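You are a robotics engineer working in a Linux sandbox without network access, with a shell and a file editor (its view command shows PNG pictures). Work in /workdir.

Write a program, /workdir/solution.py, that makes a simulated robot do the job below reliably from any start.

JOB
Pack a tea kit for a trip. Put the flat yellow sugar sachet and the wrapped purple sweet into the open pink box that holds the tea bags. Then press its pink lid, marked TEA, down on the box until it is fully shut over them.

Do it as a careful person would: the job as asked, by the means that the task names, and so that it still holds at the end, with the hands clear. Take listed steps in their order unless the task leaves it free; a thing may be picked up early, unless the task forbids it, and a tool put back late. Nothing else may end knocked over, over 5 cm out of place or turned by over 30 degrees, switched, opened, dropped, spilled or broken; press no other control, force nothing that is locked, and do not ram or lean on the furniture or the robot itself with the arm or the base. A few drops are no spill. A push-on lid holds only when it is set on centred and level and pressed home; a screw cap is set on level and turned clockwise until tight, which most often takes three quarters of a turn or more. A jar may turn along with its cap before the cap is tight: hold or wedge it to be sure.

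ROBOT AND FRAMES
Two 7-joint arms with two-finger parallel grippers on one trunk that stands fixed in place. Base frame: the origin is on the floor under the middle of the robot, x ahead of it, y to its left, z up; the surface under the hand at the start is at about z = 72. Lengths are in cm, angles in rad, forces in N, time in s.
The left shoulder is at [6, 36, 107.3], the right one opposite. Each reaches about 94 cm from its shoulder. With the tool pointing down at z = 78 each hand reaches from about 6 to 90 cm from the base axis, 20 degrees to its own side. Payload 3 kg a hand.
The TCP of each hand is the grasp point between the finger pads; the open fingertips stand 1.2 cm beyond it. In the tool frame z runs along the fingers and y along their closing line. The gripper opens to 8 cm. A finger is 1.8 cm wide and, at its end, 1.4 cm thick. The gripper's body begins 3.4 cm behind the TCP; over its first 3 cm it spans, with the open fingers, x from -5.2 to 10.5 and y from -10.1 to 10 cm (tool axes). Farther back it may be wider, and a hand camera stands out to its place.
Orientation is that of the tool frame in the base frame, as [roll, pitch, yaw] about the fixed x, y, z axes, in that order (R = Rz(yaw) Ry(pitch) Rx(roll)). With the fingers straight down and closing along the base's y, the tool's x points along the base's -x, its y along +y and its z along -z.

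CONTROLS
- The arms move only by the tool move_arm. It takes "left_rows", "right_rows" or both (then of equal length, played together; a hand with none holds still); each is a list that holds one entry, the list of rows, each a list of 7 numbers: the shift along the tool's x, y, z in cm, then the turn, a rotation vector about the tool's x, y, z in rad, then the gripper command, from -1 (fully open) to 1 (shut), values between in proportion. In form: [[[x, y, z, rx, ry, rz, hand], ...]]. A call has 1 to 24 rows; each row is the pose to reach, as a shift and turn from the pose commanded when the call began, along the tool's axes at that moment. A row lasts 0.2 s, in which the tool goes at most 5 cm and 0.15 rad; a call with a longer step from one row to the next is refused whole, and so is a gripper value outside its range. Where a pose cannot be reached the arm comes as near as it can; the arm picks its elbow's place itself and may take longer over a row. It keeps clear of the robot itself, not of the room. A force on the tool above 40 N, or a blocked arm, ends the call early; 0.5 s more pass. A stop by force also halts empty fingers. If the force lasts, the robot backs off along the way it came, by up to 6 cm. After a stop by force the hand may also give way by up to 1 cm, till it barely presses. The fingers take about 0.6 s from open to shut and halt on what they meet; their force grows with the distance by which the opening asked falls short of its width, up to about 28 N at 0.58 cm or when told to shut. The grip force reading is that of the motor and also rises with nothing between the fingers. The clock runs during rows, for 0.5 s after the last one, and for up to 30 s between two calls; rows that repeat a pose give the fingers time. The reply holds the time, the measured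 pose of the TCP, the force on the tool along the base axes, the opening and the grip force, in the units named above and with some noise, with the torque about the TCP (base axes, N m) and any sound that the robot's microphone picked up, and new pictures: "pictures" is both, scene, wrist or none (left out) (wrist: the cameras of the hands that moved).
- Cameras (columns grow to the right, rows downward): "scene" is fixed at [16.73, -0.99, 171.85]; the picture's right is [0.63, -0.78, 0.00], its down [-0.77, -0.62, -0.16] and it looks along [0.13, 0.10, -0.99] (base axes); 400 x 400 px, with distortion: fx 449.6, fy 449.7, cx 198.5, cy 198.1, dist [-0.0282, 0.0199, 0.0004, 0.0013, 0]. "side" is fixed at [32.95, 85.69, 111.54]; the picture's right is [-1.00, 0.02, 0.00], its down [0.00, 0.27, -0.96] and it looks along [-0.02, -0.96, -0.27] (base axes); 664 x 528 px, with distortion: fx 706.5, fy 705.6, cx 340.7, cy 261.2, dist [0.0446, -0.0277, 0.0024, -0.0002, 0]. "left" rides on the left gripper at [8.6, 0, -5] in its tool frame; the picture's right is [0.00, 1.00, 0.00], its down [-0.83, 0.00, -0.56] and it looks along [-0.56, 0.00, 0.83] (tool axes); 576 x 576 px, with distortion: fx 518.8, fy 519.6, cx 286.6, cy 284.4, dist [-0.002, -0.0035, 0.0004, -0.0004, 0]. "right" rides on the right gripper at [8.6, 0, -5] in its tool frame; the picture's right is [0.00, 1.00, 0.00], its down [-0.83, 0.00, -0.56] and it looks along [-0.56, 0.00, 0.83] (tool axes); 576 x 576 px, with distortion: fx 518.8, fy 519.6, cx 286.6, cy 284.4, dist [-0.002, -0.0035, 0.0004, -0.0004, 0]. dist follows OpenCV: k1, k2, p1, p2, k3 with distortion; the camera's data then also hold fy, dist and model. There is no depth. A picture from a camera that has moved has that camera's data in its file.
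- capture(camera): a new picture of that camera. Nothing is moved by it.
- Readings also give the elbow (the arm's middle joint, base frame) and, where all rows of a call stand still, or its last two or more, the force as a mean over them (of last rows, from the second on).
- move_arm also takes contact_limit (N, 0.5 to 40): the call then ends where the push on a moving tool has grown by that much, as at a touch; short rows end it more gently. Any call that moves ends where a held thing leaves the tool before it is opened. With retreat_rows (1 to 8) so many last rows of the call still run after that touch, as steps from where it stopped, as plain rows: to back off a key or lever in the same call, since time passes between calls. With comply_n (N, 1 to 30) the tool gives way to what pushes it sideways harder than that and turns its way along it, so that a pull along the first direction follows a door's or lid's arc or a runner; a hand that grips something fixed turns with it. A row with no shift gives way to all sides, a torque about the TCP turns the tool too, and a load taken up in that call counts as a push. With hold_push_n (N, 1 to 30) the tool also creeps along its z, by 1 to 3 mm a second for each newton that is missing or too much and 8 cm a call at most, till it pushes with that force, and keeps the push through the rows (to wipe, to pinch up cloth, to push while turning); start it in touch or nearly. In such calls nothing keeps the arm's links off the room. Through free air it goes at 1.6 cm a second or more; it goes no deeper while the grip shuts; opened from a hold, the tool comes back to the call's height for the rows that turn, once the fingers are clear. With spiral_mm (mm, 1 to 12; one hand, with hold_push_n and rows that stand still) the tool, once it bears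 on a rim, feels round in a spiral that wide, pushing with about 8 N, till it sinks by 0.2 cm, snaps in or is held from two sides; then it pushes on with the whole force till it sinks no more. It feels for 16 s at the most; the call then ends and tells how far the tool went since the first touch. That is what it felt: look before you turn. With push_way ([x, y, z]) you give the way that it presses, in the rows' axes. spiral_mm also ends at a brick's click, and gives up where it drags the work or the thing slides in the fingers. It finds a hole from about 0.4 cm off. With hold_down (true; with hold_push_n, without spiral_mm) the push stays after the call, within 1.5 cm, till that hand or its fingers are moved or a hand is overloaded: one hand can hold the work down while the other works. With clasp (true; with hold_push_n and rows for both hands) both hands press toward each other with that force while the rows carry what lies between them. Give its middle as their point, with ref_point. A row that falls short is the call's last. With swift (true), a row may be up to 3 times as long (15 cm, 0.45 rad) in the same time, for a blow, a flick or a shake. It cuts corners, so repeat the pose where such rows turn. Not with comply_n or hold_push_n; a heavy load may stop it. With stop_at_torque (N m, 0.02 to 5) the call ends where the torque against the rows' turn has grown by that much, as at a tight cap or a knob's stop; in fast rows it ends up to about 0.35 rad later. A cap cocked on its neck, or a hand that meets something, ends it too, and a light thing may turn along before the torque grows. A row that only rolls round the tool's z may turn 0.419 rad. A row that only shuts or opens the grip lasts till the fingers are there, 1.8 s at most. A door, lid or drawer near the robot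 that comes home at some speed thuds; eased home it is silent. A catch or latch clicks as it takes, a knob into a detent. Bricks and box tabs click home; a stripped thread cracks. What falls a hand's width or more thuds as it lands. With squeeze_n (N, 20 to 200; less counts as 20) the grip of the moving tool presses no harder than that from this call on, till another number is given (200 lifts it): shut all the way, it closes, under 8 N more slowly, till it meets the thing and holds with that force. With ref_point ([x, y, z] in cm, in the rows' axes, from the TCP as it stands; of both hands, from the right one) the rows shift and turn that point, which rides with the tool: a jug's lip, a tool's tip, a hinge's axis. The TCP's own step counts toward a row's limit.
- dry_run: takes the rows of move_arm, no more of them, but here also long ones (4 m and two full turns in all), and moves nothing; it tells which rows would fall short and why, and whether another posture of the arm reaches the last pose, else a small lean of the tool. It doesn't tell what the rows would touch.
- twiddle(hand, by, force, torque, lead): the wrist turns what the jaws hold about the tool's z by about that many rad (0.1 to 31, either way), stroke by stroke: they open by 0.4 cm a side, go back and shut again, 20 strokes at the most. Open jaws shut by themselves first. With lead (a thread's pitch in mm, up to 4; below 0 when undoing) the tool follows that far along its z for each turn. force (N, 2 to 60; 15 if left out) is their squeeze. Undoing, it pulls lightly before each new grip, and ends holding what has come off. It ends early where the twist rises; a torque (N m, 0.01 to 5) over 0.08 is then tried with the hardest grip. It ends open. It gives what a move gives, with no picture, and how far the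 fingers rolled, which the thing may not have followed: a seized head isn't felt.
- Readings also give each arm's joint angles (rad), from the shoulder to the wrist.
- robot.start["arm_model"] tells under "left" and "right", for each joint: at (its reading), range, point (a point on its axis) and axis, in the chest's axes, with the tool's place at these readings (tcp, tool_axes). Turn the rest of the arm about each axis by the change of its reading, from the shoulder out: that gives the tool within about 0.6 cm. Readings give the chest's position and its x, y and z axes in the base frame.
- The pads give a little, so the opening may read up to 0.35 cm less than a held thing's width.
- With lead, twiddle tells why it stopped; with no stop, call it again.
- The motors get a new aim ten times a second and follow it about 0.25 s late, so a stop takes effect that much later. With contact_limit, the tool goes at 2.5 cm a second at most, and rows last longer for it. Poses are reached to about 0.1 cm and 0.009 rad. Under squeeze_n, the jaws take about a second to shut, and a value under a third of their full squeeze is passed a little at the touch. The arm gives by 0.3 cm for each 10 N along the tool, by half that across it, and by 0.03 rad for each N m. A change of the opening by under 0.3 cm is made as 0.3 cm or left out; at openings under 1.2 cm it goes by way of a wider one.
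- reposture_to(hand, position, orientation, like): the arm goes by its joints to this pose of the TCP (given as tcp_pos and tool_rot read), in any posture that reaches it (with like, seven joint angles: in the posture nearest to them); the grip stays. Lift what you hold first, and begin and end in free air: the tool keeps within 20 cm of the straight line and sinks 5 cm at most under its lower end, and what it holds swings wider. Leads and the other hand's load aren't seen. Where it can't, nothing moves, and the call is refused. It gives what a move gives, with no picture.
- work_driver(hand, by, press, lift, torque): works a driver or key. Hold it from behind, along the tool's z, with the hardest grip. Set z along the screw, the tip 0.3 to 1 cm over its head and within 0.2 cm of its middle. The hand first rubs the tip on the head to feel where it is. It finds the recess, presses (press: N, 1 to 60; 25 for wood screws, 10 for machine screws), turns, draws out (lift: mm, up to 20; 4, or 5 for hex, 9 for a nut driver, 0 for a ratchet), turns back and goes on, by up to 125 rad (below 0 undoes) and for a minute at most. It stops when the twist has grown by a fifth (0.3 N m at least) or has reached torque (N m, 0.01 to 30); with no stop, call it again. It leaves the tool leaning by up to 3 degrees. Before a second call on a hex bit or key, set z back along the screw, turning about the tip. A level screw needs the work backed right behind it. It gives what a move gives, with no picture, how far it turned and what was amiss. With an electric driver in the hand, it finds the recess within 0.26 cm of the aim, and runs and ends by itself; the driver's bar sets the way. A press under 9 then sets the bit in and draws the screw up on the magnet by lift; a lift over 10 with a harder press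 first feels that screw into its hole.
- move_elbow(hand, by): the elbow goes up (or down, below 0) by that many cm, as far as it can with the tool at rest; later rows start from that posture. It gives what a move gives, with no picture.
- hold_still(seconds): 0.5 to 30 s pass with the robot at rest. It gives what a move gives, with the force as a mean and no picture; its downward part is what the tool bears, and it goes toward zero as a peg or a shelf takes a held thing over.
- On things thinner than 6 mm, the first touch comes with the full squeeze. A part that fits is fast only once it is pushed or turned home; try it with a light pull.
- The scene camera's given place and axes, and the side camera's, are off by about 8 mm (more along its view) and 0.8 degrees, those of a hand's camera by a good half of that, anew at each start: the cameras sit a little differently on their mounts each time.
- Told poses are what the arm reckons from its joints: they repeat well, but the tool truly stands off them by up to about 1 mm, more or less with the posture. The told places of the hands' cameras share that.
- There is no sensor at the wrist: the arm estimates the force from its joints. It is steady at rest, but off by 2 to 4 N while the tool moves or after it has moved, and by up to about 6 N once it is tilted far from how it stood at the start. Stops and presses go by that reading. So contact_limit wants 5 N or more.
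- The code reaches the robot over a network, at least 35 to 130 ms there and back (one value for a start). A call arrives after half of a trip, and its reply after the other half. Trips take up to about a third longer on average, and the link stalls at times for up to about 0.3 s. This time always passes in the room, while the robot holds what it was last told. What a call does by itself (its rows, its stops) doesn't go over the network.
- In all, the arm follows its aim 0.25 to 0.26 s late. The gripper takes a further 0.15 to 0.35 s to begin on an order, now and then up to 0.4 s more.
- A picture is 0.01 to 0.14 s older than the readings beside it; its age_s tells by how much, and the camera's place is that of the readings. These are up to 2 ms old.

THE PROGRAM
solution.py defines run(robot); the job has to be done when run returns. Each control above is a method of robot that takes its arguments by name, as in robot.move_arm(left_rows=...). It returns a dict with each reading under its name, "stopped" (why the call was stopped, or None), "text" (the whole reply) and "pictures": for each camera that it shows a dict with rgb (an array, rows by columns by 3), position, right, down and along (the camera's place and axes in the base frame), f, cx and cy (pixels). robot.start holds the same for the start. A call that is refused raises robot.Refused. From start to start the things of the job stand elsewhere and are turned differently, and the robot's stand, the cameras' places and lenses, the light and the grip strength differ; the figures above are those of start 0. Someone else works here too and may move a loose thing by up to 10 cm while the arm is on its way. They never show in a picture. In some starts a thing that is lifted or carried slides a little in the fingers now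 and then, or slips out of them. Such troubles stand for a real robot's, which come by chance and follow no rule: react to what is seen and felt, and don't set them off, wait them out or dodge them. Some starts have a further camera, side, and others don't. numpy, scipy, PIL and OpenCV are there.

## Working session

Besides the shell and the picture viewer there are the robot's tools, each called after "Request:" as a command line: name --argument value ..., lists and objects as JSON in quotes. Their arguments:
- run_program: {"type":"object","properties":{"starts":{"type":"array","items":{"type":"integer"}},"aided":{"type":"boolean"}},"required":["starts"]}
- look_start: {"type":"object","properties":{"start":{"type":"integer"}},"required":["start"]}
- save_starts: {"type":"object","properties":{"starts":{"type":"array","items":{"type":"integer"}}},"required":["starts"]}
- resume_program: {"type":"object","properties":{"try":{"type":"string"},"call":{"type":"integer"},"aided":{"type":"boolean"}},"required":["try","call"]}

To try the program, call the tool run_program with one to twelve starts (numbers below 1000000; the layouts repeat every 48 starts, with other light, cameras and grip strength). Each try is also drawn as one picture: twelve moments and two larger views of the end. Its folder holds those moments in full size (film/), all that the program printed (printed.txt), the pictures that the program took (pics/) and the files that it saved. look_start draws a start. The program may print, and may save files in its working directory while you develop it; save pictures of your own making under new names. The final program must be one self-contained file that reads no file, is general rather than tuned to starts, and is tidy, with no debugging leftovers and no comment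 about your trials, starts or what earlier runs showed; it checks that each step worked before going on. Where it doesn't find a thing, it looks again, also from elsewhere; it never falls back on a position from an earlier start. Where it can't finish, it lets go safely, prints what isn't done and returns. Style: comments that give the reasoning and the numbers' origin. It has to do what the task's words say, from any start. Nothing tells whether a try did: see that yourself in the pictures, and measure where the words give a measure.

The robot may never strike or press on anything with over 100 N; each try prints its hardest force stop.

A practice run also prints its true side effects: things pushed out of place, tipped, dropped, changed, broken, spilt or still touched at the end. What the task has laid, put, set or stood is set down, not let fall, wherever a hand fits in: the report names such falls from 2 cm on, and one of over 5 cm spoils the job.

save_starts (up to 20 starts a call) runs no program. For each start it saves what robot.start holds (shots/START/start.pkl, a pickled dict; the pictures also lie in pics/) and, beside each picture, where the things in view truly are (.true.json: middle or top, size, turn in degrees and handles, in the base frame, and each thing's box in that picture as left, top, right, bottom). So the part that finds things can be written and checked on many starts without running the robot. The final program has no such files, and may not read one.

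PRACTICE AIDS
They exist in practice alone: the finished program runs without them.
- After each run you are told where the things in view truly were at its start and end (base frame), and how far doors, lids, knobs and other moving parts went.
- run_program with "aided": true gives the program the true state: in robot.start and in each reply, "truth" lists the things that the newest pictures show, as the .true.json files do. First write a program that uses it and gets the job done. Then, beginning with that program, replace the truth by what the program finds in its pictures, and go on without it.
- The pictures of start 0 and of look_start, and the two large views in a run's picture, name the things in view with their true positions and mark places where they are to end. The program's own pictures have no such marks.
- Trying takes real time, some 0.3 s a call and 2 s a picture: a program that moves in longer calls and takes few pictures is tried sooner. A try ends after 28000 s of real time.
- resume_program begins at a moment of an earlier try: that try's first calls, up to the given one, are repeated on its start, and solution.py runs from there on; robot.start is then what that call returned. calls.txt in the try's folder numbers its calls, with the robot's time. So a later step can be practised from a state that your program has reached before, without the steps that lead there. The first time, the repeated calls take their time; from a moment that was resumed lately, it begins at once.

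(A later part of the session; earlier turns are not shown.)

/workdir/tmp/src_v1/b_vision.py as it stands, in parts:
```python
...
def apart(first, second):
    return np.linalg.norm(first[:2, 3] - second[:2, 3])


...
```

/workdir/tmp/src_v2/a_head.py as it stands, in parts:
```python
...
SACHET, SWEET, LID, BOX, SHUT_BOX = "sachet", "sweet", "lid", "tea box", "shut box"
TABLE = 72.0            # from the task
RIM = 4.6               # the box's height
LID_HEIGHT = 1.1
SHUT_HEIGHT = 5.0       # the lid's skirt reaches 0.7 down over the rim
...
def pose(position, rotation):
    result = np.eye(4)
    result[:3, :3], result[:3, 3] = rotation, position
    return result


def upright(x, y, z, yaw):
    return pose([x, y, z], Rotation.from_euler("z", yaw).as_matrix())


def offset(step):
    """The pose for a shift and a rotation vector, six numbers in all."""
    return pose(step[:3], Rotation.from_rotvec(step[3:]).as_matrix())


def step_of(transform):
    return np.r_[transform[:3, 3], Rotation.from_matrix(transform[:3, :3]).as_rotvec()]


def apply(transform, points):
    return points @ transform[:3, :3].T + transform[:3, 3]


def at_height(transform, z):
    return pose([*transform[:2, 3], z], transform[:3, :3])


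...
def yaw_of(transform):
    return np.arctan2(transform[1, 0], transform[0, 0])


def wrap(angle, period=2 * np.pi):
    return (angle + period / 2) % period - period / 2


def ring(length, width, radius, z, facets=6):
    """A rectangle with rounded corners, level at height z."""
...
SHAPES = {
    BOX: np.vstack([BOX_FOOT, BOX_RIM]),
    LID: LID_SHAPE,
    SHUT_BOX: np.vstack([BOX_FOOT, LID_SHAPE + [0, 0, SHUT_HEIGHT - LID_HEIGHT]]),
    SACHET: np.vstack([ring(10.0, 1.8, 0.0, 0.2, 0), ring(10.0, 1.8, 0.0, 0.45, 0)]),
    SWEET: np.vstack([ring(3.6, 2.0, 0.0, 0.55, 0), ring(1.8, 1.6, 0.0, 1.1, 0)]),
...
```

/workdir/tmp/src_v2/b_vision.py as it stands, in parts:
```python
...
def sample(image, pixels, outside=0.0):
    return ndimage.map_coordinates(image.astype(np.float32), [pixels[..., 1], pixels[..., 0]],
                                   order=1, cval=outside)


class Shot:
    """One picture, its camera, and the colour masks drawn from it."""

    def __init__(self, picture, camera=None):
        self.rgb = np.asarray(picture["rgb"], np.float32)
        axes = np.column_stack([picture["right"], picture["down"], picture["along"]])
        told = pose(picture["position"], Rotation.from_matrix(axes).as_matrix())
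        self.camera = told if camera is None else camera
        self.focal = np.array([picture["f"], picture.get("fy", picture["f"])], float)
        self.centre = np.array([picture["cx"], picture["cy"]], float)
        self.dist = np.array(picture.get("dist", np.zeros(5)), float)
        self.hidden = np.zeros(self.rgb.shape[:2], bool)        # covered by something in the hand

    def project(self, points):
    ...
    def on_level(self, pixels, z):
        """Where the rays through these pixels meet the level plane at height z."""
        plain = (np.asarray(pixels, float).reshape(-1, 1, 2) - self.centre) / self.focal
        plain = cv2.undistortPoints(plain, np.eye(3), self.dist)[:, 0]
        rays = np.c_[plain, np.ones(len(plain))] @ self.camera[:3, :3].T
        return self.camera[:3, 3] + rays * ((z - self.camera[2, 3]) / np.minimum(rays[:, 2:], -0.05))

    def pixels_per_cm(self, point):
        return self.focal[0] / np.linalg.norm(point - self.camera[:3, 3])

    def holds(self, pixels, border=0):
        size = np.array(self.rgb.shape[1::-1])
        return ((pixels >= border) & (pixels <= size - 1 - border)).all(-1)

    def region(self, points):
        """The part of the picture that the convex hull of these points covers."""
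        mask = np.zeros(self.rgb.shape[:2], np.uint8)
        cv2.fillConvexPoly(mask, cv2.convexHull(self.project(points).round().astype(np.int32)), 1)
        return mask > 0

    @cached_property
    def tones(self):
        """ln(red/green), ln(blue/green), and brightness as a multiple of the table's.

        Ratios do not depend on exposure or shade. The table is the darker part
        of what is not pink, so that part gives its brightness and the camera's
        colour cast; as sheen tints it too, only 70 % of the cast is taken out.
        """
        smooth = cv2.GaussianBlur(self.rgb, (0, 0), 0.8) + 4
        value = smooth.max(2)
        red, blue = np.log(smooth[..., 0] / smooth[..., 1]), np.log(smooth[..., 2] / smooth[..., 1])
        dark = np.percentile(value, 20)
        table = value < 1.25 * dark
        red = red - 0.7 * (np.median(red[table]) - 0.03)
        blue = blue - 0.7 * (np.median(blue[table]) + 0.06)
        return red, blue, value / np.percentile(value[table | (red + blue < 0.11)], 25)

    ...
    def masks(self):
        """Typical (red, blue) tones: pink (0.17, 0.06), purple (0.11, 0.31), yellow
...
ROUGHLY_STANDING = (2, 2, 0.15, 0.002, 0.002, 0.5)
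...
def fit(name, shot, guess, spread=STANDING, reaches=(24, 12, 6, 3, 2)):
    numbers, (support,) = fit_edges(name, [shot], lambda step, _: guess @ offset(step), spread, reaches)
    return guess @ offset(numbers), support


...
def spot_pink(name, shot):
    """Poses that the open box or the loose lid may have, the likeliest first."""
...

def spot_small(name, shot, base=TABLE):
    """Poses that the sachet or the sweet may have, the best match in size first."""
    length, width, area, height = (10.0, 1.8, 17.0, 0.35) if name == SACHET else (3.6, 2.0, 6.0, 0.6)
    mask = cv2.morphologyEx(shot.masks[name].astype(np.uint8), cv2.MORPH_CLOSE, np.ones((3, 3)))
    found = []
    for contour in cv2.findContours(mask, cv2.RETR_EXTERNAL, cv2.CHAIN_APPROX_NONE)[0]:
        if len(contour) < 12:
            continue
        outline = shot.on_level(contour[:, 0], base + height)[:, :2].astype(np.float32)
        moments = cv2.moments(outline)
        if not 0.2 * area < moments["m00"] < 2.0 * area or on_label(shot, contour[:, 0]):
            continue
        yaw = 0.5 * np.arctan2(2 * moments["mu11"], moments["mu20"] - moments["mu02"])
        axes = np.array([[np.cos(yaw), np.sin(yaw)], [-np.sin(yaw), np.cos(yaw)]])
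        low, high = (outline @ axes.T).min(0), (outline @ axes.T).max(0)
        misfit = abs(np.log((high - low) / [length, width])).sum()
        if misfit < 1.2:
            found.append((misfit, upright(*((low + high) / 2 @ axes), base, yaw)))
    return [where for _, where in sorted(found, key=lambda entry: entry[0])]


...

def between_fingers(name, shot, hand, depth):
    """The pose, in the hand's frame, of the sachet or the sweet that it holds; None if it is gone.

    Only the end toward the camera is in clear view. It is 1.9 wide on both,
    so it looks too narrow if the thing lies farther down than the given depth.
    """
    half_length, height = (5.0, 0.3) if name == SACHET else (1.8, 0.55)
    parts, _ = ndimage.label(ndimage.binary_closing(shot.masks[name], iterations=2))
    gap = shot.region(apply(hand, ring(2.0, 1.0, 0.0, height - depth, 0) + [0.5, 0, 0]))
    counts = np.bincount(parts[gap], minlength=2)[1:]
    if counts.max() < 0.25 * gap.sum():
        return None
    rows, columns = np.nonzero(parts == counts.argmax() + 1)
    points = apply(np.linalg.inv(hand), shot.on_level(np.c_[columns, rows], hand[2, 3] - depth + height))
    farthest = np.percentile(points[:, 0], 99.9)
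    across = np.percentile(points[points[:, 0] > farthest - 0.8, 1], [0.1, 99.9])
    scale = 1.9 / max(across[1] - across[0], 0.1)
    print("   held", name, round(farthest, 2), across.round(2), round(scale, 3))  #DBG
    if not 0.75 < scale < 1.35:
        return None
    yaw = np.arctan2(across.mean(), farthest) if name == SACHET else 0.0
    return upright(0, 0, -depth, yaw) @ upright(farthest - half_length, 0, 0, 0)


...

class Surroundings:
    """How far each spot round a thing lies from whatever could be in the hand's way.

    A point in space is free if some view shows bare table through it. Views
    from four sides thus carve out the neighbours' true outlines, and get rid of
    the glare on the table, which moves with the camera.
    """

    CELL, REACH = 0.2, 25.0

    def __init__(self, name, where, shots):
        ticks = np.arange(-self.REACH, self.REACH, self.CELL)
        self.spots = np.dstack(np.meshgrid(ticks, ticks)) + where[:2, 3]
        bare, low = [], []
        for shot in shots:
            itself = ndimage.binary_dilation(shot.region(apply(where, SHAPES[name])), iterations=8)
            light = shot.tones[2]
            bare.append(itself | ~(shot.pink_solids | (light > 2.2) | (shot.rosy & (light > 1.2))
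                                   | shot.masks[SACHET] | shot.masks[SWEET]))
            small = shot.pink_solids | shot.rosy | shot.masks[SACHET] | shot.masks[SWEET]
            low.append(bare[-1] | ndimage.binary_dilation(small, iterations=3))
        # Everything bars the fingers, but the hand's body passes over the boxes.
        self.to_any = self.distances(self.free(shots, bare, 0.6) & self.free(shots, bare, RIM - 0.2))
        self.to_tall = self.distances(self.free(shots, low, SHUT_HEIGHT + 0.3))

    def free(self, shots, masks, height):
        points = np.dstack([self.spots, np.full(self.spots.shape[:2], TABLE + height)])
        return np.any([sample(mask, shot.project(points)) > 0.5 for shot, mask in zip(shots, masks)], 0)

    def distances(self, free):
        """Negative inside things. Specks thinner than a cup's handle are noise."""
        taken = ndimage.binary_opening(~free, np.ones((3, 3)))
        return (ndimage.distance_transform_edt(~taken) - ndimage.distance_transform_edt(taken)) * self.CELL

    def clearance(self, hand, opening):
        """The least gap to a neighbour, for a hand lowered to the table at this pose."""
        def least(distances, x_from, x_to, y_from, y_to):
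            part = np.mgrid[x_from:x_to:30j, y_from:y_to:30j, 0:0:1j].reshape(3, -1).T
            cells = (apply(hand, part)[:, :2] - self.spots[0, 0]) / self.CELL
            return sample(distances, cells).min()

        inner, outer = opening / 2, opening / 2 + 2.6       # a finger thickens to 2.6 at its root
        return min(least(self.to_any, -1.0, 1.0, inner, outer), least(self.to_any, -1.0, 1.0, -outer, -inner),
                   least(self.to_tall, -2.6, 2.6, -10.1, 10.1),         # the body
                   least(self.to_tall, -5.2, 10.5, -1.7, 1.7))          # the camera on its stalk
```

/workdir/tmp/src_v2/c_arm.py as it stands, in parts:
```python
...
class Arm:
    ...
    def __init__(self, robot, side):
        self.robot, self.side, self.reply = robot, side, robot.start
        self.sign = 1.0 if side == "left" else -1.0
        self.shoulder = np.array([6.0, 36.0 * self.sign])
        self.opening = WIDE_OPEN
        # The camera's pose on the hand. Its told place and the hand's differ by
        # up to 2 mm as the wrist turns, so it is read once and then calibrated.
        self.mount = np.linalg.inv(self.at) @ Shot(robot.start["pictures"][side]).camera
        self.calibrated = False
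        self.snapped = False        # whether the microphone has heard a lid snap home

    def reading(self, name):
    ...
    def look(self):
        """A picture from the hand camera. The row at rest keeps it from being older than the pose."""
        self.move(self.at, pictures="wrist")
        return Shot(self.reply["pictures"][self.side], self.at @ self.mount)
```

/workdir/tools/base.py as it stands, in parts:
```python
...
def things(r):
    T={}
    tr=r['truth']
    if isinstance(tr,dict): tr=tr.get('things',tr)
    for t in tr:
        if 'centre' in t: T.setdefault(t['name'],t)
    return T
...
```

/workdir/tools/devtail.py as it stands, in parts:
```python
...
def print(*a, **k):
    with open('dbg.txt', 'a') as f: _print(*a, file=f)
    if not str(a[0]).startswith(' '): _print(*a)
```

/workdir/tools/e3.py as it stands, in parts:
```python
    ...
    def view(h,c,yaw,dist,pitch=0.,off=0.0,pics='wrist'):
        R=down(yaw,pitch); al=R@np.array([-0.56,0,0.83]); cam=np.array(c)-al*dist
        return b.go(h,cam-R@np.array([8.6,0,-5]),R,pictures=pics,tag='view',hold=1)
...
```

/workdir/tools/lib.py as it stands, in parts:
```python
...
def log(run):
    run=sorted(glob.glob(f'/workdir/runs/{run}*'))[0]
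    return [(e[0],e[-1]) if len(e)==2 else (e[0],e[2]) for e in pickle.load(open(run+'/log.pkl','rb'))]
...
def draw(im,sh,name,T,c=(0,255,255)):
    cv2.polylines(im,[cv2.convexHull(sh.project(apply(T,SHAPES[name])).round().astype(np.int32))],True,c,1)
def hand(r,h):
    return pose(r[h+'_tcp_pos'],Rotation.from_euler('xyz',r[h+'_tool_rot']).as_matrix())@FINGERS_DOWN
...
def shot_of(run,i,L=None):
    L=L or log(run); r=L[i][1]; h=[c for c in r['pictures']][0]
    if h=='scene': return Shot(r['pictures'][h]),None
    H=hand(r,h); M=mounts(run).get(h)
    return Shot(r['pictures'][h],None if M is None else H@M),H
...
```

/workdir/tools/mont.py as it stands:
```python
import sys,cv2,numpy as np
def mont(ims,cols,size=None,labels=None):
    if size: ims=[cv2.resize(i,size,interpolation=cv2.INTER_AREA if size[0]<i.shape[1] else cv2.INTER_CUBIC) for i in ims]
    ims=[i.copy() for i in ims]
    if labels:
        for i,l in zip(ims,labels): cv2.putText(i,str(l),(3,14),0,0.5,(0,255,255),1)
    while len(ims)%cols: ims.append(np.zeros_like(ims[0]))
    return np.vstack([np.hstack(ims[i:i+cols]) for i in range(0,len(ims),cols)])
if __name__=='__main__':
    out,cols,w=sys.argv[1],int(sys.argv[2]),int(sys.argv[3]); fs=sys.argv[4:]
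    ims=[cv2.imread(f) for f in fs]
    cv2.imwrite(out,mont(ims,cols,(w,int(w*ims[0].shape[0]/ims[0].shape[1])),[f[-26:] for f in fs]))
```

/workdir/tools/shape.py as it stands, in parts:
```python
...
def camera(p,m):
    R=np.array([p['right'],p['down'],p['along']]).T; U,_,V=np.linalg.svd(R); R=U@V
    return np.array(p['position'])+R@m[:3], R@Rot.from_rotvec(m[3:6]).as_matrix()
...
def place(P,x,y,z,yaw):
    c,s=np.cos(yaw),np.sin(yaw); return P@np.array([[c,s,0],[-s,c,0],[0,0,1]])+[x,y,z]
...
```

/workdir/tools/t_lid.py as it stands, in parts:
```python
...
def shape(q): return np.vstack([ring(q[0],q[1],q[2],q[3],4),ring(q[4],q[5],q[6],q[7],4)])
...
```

View /workdir/tmp/a.png

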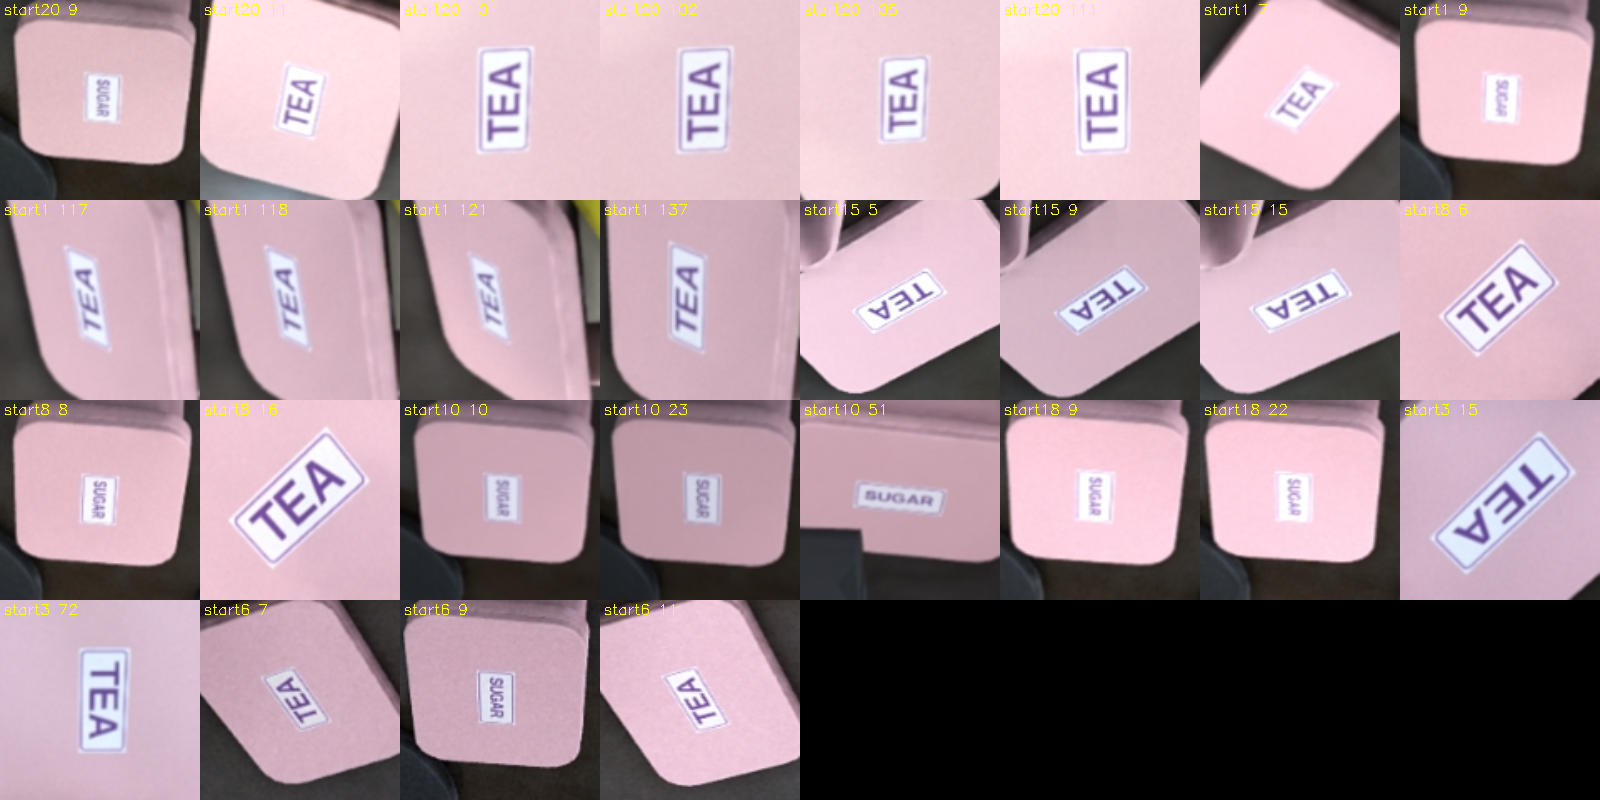

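```bash
cd /workdir && python3 - <<'EOF'
import re
p='src/b_vision.py'; s=open(p).read()

s=s.replace('''    def __init__(self, picture, camera=None):
        self.rgb''','''    def __init__(self, picture, camera=None, casts=None):
        self.rgb''')
s=s.replace('''        self.hidden = np.zeros(self.rgb.shape[:2], bool)        # covered by something in the hand
''','''        self.casts = [] if casts is None else casts             # what this camera's pictures said of its cast
        self.hidden = np.zeros(self.rgb.shape[:2], bool)        # covered by something in the hand
''')
s=s.replace('''        of what is not pink, so that part gives its brightness and the camera's
        colour cast; as sheen tints it too, only 70 % of the cast is taken out.
''','''        of what is not pink, so that part gives its brightness and the camera's
        colour cast. Sheen tints it too, so the cast is the median over all of the
        camera's pictures, and only 70 % of it is taken out.
''')
s=s.replace('''        red = red - 0.7 * (np.median(red[table]) - 0.03)
        blue = blue - 0.7 * (np.median(blue[table]) + 0.06)
''','''        self.casts.append([np.median(red[table]) - 0.03, np.median(blue[table]) + 0.06])
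        cast = np.clip(0.7 * np.median(self.casts, 0), -0.06, 0.06)
        red, blue = red - cast[0], blue - cast[1]
''')
s=s.replace('''    @cached_property
    def pink_solids(self):''','''    @cached_property
    def labels(self):
        """Bright patches that are bluer than what lies all round them: paper and print on a pink lid."""
        red, blue, light = self.tones
        bluish = cv2.GaussianBlur((blue - red).astype(np.float32), (0, 0), 1.2)
        return (cv2.morphologyEx(bluish, cv2.MORPH_TOPHAT, np.ones((45, 45))) > 0.07) & (light > 1.6)

    @cached_property
    def pink_solids(self):''')

a=s.index('def spot_small('); b=s.index('def between_fingers(')
s=s[:a]+'''# Length, width, area and height of the patch that marks a thing: all of the
# sachet and the sweet, and the label in the lid's middle.
MARKS = {SACHET: (10.0, 1.8, 17.0, 0.35), SWEET: (3.6, 2.0, 6.0, 0.6), LID: (3.6, 1.6, 5.5, LID_HEIGHT)}


def spot_marks(name, shot, base=TABLE):
    """Poses at height base that a thing may have by its mark, the best match in size first."""
    length, width, area, height = MARKS[name]
    mask = shot.labels if name == LID else shot.masks[name]
    mask = cv2.morphologyEx(mask.astype(np.uint8), cv2.MORPH_CLOSE, np.ones((3, 3)))
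    found = []
    for contour in cv2.findContours(mask, cv2.RETR_LIST, cv2.CHAIN_APPROX_NONE)[0]:
        if len(contour) < 12:
            continue
        outline = shot.on_level(contour[:, 0], base + height)[:, :2].astype(np.float32)
        moments = cv2.moments(outline)
        if not 0.2 * area < moments["m00"] < 2.0 * area or not fits_in(name, shot, contour[:, 0].astype(float)):
            continue
        yaw = 0.5 * np.arctan2(2 * moments["mu11"], moments["mu20"] - moments["mu02"])
        axes = np.array([[np.cos(yaw), np.sin(yaw)], [-np.sin(yaw), np.cos(yaw)]])
        low, high = (outline @ axes.T).min(0), (outline @ axes.T).max(0)
        misfit = abs(np.log((high - low) / [length, width])).sum()
        if misfit < 1.2:
            found.append((misfit, upright(*((low + high) / 2 @ axes), base, yaw)))
    return [where for _, where in sorted(found, key=lambda entry: entry[0])]


def fits_in(name, shot, contour):
    """A label has bright pink all round it. Its print is purple, but unlike the sweet it lies on white."""
    middle, light = contour.mean(0), shot.tones[2]
    if name == LID:
        return (sample(shot.masks[LID] & ~shot.labels, middle + (contour - middle) * 1.7) > 0.5).mean() > 0.85
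    return np.median(sample(light, middle + (contour - middle) * 1.3)) < 1.2 * np.median(sample(light, contour)) + 0.8


def spot(name, shot):
    return spot_pink(name, shot) if name in (BOX, LID) else spot_marks(name, shot)


def nearest(found, guess):
    """The pose nearest to guess, turned end for end if that suits it better; None if there is none."""
    if not found:
        return None
    best = min(found, key=lambda where: apart(where, guess))
    return upright(*best[:3, 3], yaw_of(guess) + wrap(yaw_of(best) - yaw_of(guess), np.pi))


def measure(name, shot, guess, least=0.7):
    """The pose of the thing on the table that a hand camera shows nearest to guess, or None."""
    found = spot(name, shot)
    if name in (BOX, LID):
        # The shut sugar box has the same lid, but 4 cm higher up it looks too big to fit.
        fits = [fit(name, shot, where, ROUGHLY_STANDING) for where in found + [at_height(guess, TABLE)]]
        found = [at_height(where, TABLE) for where, support in fits if support > least and abs(where[2, 3] - TABLE) < 1.5]
    return nearest(found, guess)


def locate(name, shots, guess):
    """The pose near guess, at whatever height, on which views from several sides agree best; or None."""
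    best = (1.5, None)          # two views must agree to within 0.4
    for z in TABLE + np.arange(0.0, 7.0, 0.2):
        found = [nearest(spot_marks(name, shot, z), guess) for shot in shots]
        found = [where for where in found if where is not None and apart(where, guess) < 7.0]
        for where in found:
            votes = np.array([max(1 - apart(where, other) / 0.8, 0) for other in found])
            if votes.sum() > best[0]:
                steps = [step_of(np.linalg.inv(where) @ nearest([other], where)) for other in found]
                best = (votes.sum(), where @ offset(np.average(steps, 0, votes)))
    return best[1]


'''+s[b:]
open(p,'w').write(s)
EOF
cd tools && cat > t_lab2.py <<'EOF'
from lib import *
ims=[];labs=[]
for run in ('012_start20','012_start1','012_start15','012_start8','012_start10','012_start18','010_start3','010_start6','010_start0','010_start2','010_start5','010_start7'):
    L=log(run)[:150]; res=[]; fp=0; miss=0
    for i,(t,r) in enumerate(L):
        if not i or not r.get('pictures') or 'scene' in r['pictures']: continue
        sh,H=shot_of(run,i,L)
        if H[2,3]<90 or H[2,3]>97: continue
        T={x['name']:x for x in r['truth'] if 'centre' in x}
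        x=T.get('pink tea box lid'); z=x['centre'][2]-0.55 if x else 72
        f=spot_marks(LID,sh,z)
        ok=x and sh.holds(sh.project(np.array(x['centre'])),60) and np.linalg.norm(np.array(x['centre'])-sh.camera[:3,3])<36
        hit=[w for w in f if x and np.linalg.norm(w[:2,3]-x['centre'][:2])<1.5]
        sug=[w for w in f if 'pink sugar box lid' in T and np.linalg.norm(w[:2,3]-T['pink sugar box lid']['centre'][:2])<9]
        bad=len(f)-len(hit)-len(sug)
        if ok and hit: res.append([*(hit[0][:2,3]-x['centre'][:2]),np.degrees(wrap(yaw_of(hit[0])-np.radians(x['yaw']),np.pi)),x['tilt']])
        if (ok and not hit) or bad:
            miss+=bool(ok and not hit); fp+=bad
            im=sh.rgb[...,::-1].astype(np.uint8).copy(); k=sh.labels; im[k&~ndimage.binary_erosion(k)]=(0,255,0)
            for w in f: draw(im,sh,LID,w)
            ims.append(im); labs.append(f'{run} {i} {"miss" if not bad else "fp"}')
    print(run,len(res),'miss',miss,'fp',fp,np.round(res[:6],2).tolist())
if ims: cv2.imwrite('/workdir/tmp/a.png',mont(ims[:15],5,(360,360),labs))
EOF
python3 t_lab2.py
```

```text
012_start20 8 miss 0 fp 0 [[-0.02, 0.03, -0.23, 0.0], [0.01, 0.04, -0.12, 0.0], [-0.03, -0.03, 0.31, 0.0], [-0.0, 0.02, 0.3, 0.0], [-0.14, 0.01, -0.95, 6.0], [-0.13, 0.01, -1.06, 6.0]]
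012_start1 8 miss 1 fp 0 [[-0.09, 0.12, -0.15, 0.0], [-0.01, 0.01, 0.47, 0.0], [0.01, 0.01, 1.18, 0.0], [-0.03, 0.01, 0.86, 0.0], [0.28, 0.25, 2.31, 40.0], [0.27, 0.27, 2.43, 40.0]]
012_start15 7 miss 6 fp 0 [[0.09, -0.01, -0.37, 0.0], [0.0, 0.03, 0.32, 0.0], [-0.03, -0.05, 0.92, 0.0], [-0.02, -0.01, 0.38, 0.0], [0.03, -0.02, 0.42, 0.0], [0.02, 0.22, -2.89, 0.0]]
012_start8 9 miss 0 fp 0 [[0.02, 0.03, -0.25, 0.0], [0.0, 0.06, -0.08, 0.0], [0.0, 0.05, -0.15, 0.0], [0.01, 0.01, -0.04, 0.0], [-0.01, -0.0, -0.01, 0.0], [0.01, 0.01, -0.28, 0.0]]
012_start10 0 miss 0 fp 0 []
012_start18 5 miss 0 fp 0 [[0.04, -0.08, -0.26, 0.0], [0.1, -0.09, -0.19, 0.0], [-0.06, -0.01, 0.05, 0.0], [0.09, 0.03, -0.23, 0.0], [0.01, 0.09, -0.13, 0.0]]
010_start3 2 miss 0 fp 0 [[0.16, -0.06, -0.08, 0.0], [0.13, -0.07, -0.04, 0.0]]
010_start6 1 miss 0 fp 0 [[0.04, -0.04, 0.04, 0.0]]
010_start0 1 miss 0 fp 0 [[0.05, -0.05, 0.05, 0.0]]
010_start2 0 miss 0 fp 0 []
010_start5 1 miss 0 fp 1 [[0.04, 0.09, 0.35, 0.0]]
010_start7 19 miss 0 fp 0 [[0.77, -0.58, -4.02, 0.0], [0.73, -0.55, 0.2, 0.0], [0.7, -0.52, 0.16, 0.0], [0.75, -0.49, -0.09, 0.0], [0.75, -0.53, 0.18, 0.0], [0.79, -0.37, 0.14, 0.0]]
```

View /workdir/tmp/a.png

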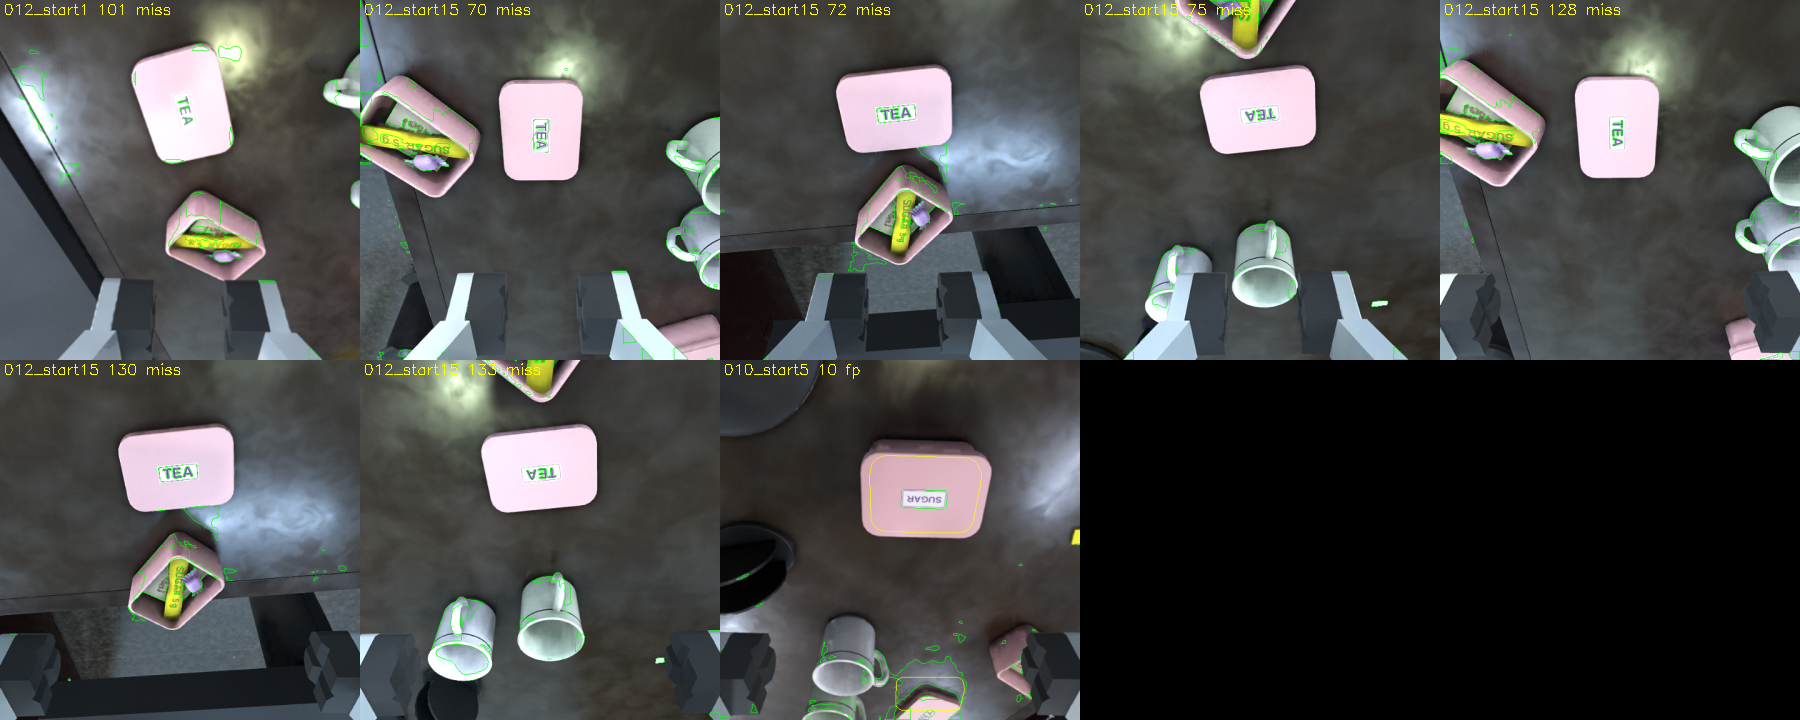

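```bash
cd /workdir && python3 - <<'EOF'
p='src/b_vision.py'; s=open(p).read()
s=s.replace('''        return (cv2.morphologyEx(bluish, cv2.MORPH_TOPHAT, np.ones((45, 45))) > 0.07) & (light > 1.6)
''','''        patches = (cv2.morphologyEx(bluish, cv2.MORPH_TOPHAT, np.ones((45, 45))) > 0.07) & (light > 1.6)
        return ndimage.binary_closing(patches, np.ones((7, 7)))       # in bright light only the print shows
''')
s=s.replace("middle + (contour - middle) * 1.7) > 0.5).mean() > 0.85","middle + (contour - middle) * 2.0) > 0.5).mean() > 0.85")

a=s.index('def between_fingers('); b=s.index('class Surroundings')
s=s[:a]+'''def held_sachet(shot, hand, depth):
    """The sachet's pose in the frame of the hand that holds it; None if it is gone.

    Only the end toward the camera is in clear view. It is 1.9 wide, so it
    looks too narrow if the sachet lies farther down than the given depth.
    """
    parts, _ = ndimage.label(ndimage.binary_closing(shot.masks[SACHET], iterations=2))
    gap = shot.region(apply(hand, ring(2.0, 1.0, 0.0, 0.3 - depth, 0) + [0.5, 0, 0]))
    counts = np.bincount(parts[gap], minlength=2)[1:]
    if counts.max() < 0.25 * gap.sum():
        return None
    rows, columns = np.nonzero(parts == counts.argmax() + 1)
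    points = apply(np.linalg.inv(hand), shot.on_level(np.c_[columns, rows], hand[2, 3] - depth + 0.3))
    end = np.percentile(points[:, 0], 99.9)
    across = np.percentile(points[points[:, 0] > end - 0.8, 1], [0.1, 99.9])
    print("   held sachet", round(end, 2), across.round(2), round(1.9 / max(across[1] - across[0], 0.1), 3))  #DBG
    if not 1.4 < across[1] - across[0] < 2.6:
        return None
    return upright(0, 0, -depth, np.arctan2(across.mean(), end)) @ upright(end - 5.0, 0, 0, 0)


def lies_inside(name, shot, box):
    """Whether a thing shows within the box's opening and nowhere covers its rim."""
    opening = shot.region(apply(box, ring(8.6, 6.0, 0.9, RIM)))
    rim = shot.region(apply(box, ring(9.15, 6.55, 1.2, RIM))) & ~shot.region(apply(box, ring(8.8, 6.2, 1.0, RIM)))
    mask = shot.masks[name]
    if name == SWEET and rim.any():         # the box's light tints it pink, so it is judged against the rim
        red, blue, _ = shot.tones
        mask = ndimage.binary_opening((blue - red > np.median((blue - red)[rim]) + 0.12)
                                      & (blue > np.median(blue[rim]) + 0.08))
    pixel_area = shot.pixels_per_cm(box[:3, 3] + [0, 0, RIM]) ** -2
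    within, over = ((mask & part).sum() * pixel_area for part in (opening, rim))
    print("   inside", name, round(within, 2), round(over, 3))  #DBG
    return within > (4.0 if name == SACHET else 0.7) and over < 0.05


'''+s[b:]

a=s.index('class Surroundings')
s=s[:a]+'''class Surroundings:
    """How far each spot round a thing lies from whatever could be in the hand's way.

    A point in space is free if some view shows bare table through it. Views
    from four sides thus carve out the neighbours' true outlines, and get rid of
    the glare on the table, which moves with the camera.
    """

    CELL, REACH = 0.2, 25.0

    def __init__(self, name, where, box, shots):
        ticks = np.arange(-self.REACH, self.REACH, self.CELL)
        self.spots = np.dstack(np.meshgrid(ticks, ticks)) + where[:2, 3]
        bare, low = [], []
        for shot in shots:
            itself = ndimage.binary_dilation(shot.region(apply(where, SHAPES[name])), iterations=8)
            light = shot.tones[2]
            bare.append(itself | ~(shot.pink_solids | (light > 2.2) | (shot.rosy & (light > 1.2))
                                   | shot.masks[SACHET] | shot.masks[SWEET]))
            small = shot.pink_solids | shot.rosy | shot.masks[SACHET] | shot.masks[SWEET]
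            low.append(bare[-1] | ndimage.binary_dilation(small, iterations=3))
        # The thing itself may hide part of the box, so that is added from its known place.
        beside_box = (abs((self.spots - box[:2, 3]) @ box[:2, :2]) > [4.4, 3.1]).any(-1)
        # Everything bars the fingers, but the hand's body passes over the boxes.
        self.to_any = self.distances(self.free(shots, bare, 0.6) & self.free(shots, bare, RIM - 0.2) & beside_box)
        self.to_tall = self.distances(self.free(shots, low, SHUT_HEIGHT + 0.3))

    def free(self, shots, masks, height):
        points = np.dstack([self.spots, np.full(self.spots.shape[:2], TABLE + height)])
        return np.any([sample(mask, shot.project(points)) > 0.5 for shot, mask in zip(shots, masks)], 0)

    def distances(self, free):
        """Negative inside things. Specks thinner than a cup's handle are noise."""
        taken = ndimage.binary_opening(~free, np.ones((3, 3)))
        return (ndimage.distance_transform_edt(~taken) - ndimage.distance_transform_edt(taken)) * self.CELL

    def gap(self, distances, where, x_from, x_to, y_from, y_to):
        """The least distance within a rectangle in the frame of a pose."""
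        part = np.mgrid[x_from:x_to:30j, y_from:y_to:30j, 0:0:1j].reshape(3, -1).T
        return sample(distances, (apply(where, part)[:, :2] - self.spots[0, 0]) / self.CELL).min()

    def body_gap(self, distances, hand):
        return min(self.gap(distances, hand, -2.6, 2.6, -10.1, 10.1),
                   self.gap(distances, hand, -5.2, 10.5, -1.7, 1.7))        # the camera on its stalk

    def clearance(self, hand, opening):
        """The least gap to a neighbour, for a hand lowered to the table at this pose."""
        inner, outer = opening / 2, opening / 2 + 2.6       # a finger thickens to 2.6 at its root
        return min(self.gap(self.to_any, hand, -1.0, 1.0, inner, outer),
                   self.gap(self.to_any, hand, -1.0, 1.0, -outer, -inner), self.body_gap(self.to_tall, hand))


'''
open(p,'w').write(s)

p='src/c_arm.py'; s=open(p).read()
s=s.replace('''        self.mount = np.linalg.inv(self.at) @ Shot(robot.start["pictures"][side]).camera
        self.calibrated = False
''','''        self.mount = np.linalg.inv(self.at) @ Shot(robot.start["pictures"][side]).camera
        self.calibrated = False
        self.casts = []
''')
s=s.replace("return Shot(self.reply[\"pictures\"][self.side], self.at @ self.mount)","return Shot(self.reply[\"pictures\"][self.side], self.at @ self.mount, self.casts)")
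open(p,'w').write(s)
EOF
cd tools && python3 t_lab2.py | cut -c1-200
```

```text
012_start20 8 miss 0 fp 0 [[-0.02, 0.03, -0.23, 0.0], [0.01, 0.04, -0.12, 0.0], [-0.03, -0.03, 0.31, 0.0], [-0.0, 0.02, 0.3, 0.0], [-0.14, 0.01, -0.95, 6.0], [-0.13, 0.01, -1.06, 6.0]]
012_start1 8 miss 1 fp 0 [[-0.09, 0.12, -0.15, 0.0], [-0.01, 0.01, 0.56, 0.0], [0.01, 0.01, 1.18, 0.0], [-0.03, 0.02, 0.8, 0.0], [0.28, 0.25, 2.31, 40.0], [0.27, 0.27, 2.43, 40.0]]
012_start15 12 miss 1 fp 0 [[0.09, -0.01, -0.37, 0.0], [0.16, 0.06, -13.02, 0.0], [-0.04, 0.03, 1.87, 0.0], [0.06, 0.04, -4.49, 0.0], [0.0, 0.03, 0.32, 0.0], [-0.03, -0.05, 0.92, 0.0]]
012_start8 9 miss 0 fp 0 [[0.02, 0.03, -0.25, 0.0], [0.0, 0.06, -0.08, 0.0], [0.0, 0.05, -0.15, 0.0], [0.01, 0.01, -0.04, 0.0], [-0.01, -0.0, -0.01, 0.0], [0.01, 0.01, -0.28, 0.0]]
012_start10 0 miss 0 fp 0 []
012_start18 5 miss 0 fp 0 [[0.04, -0.08, -0.26, 0.0], [0.1, -0.09, -0.19, 0.0], [-0.06, -0.01, 0.05, 0.0], [0.09, 0.03, -0.23, 0.0], [0.01, 0.09, -0.13, 0.0]]
010_start3 2 miss 0 fp 0 [[0.16, -0.06, -0.08, 0.0], [0.13, -0.07, -0.04, 0.0]]
010_start6 1 miss 0 fp 0 [[0.04, -0.04, 0.04, 0.0]]
010_start0 1 miss 0 fp 0 [[0.05, -0.05, 0.05, 0.0]]
010_start2 0 miss 0 fp 0 []
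010_start5 1 miss 0 fp 0 [[0.04, 0.09, 0.35, 0.0]]
010_start7 19 miss 0 fp 0 [[0.77, -0.58, -3.83, 0.0], [0.73, -0.55, 0.2, 0.0], [0.7, -0.52, 0.16, 0.0], [0.75, -0.49, -0.09, 0.0], [0.75, -0.53, 0.18, 0.0], [0.79, -0.37, 0.14, 0.0]]
```

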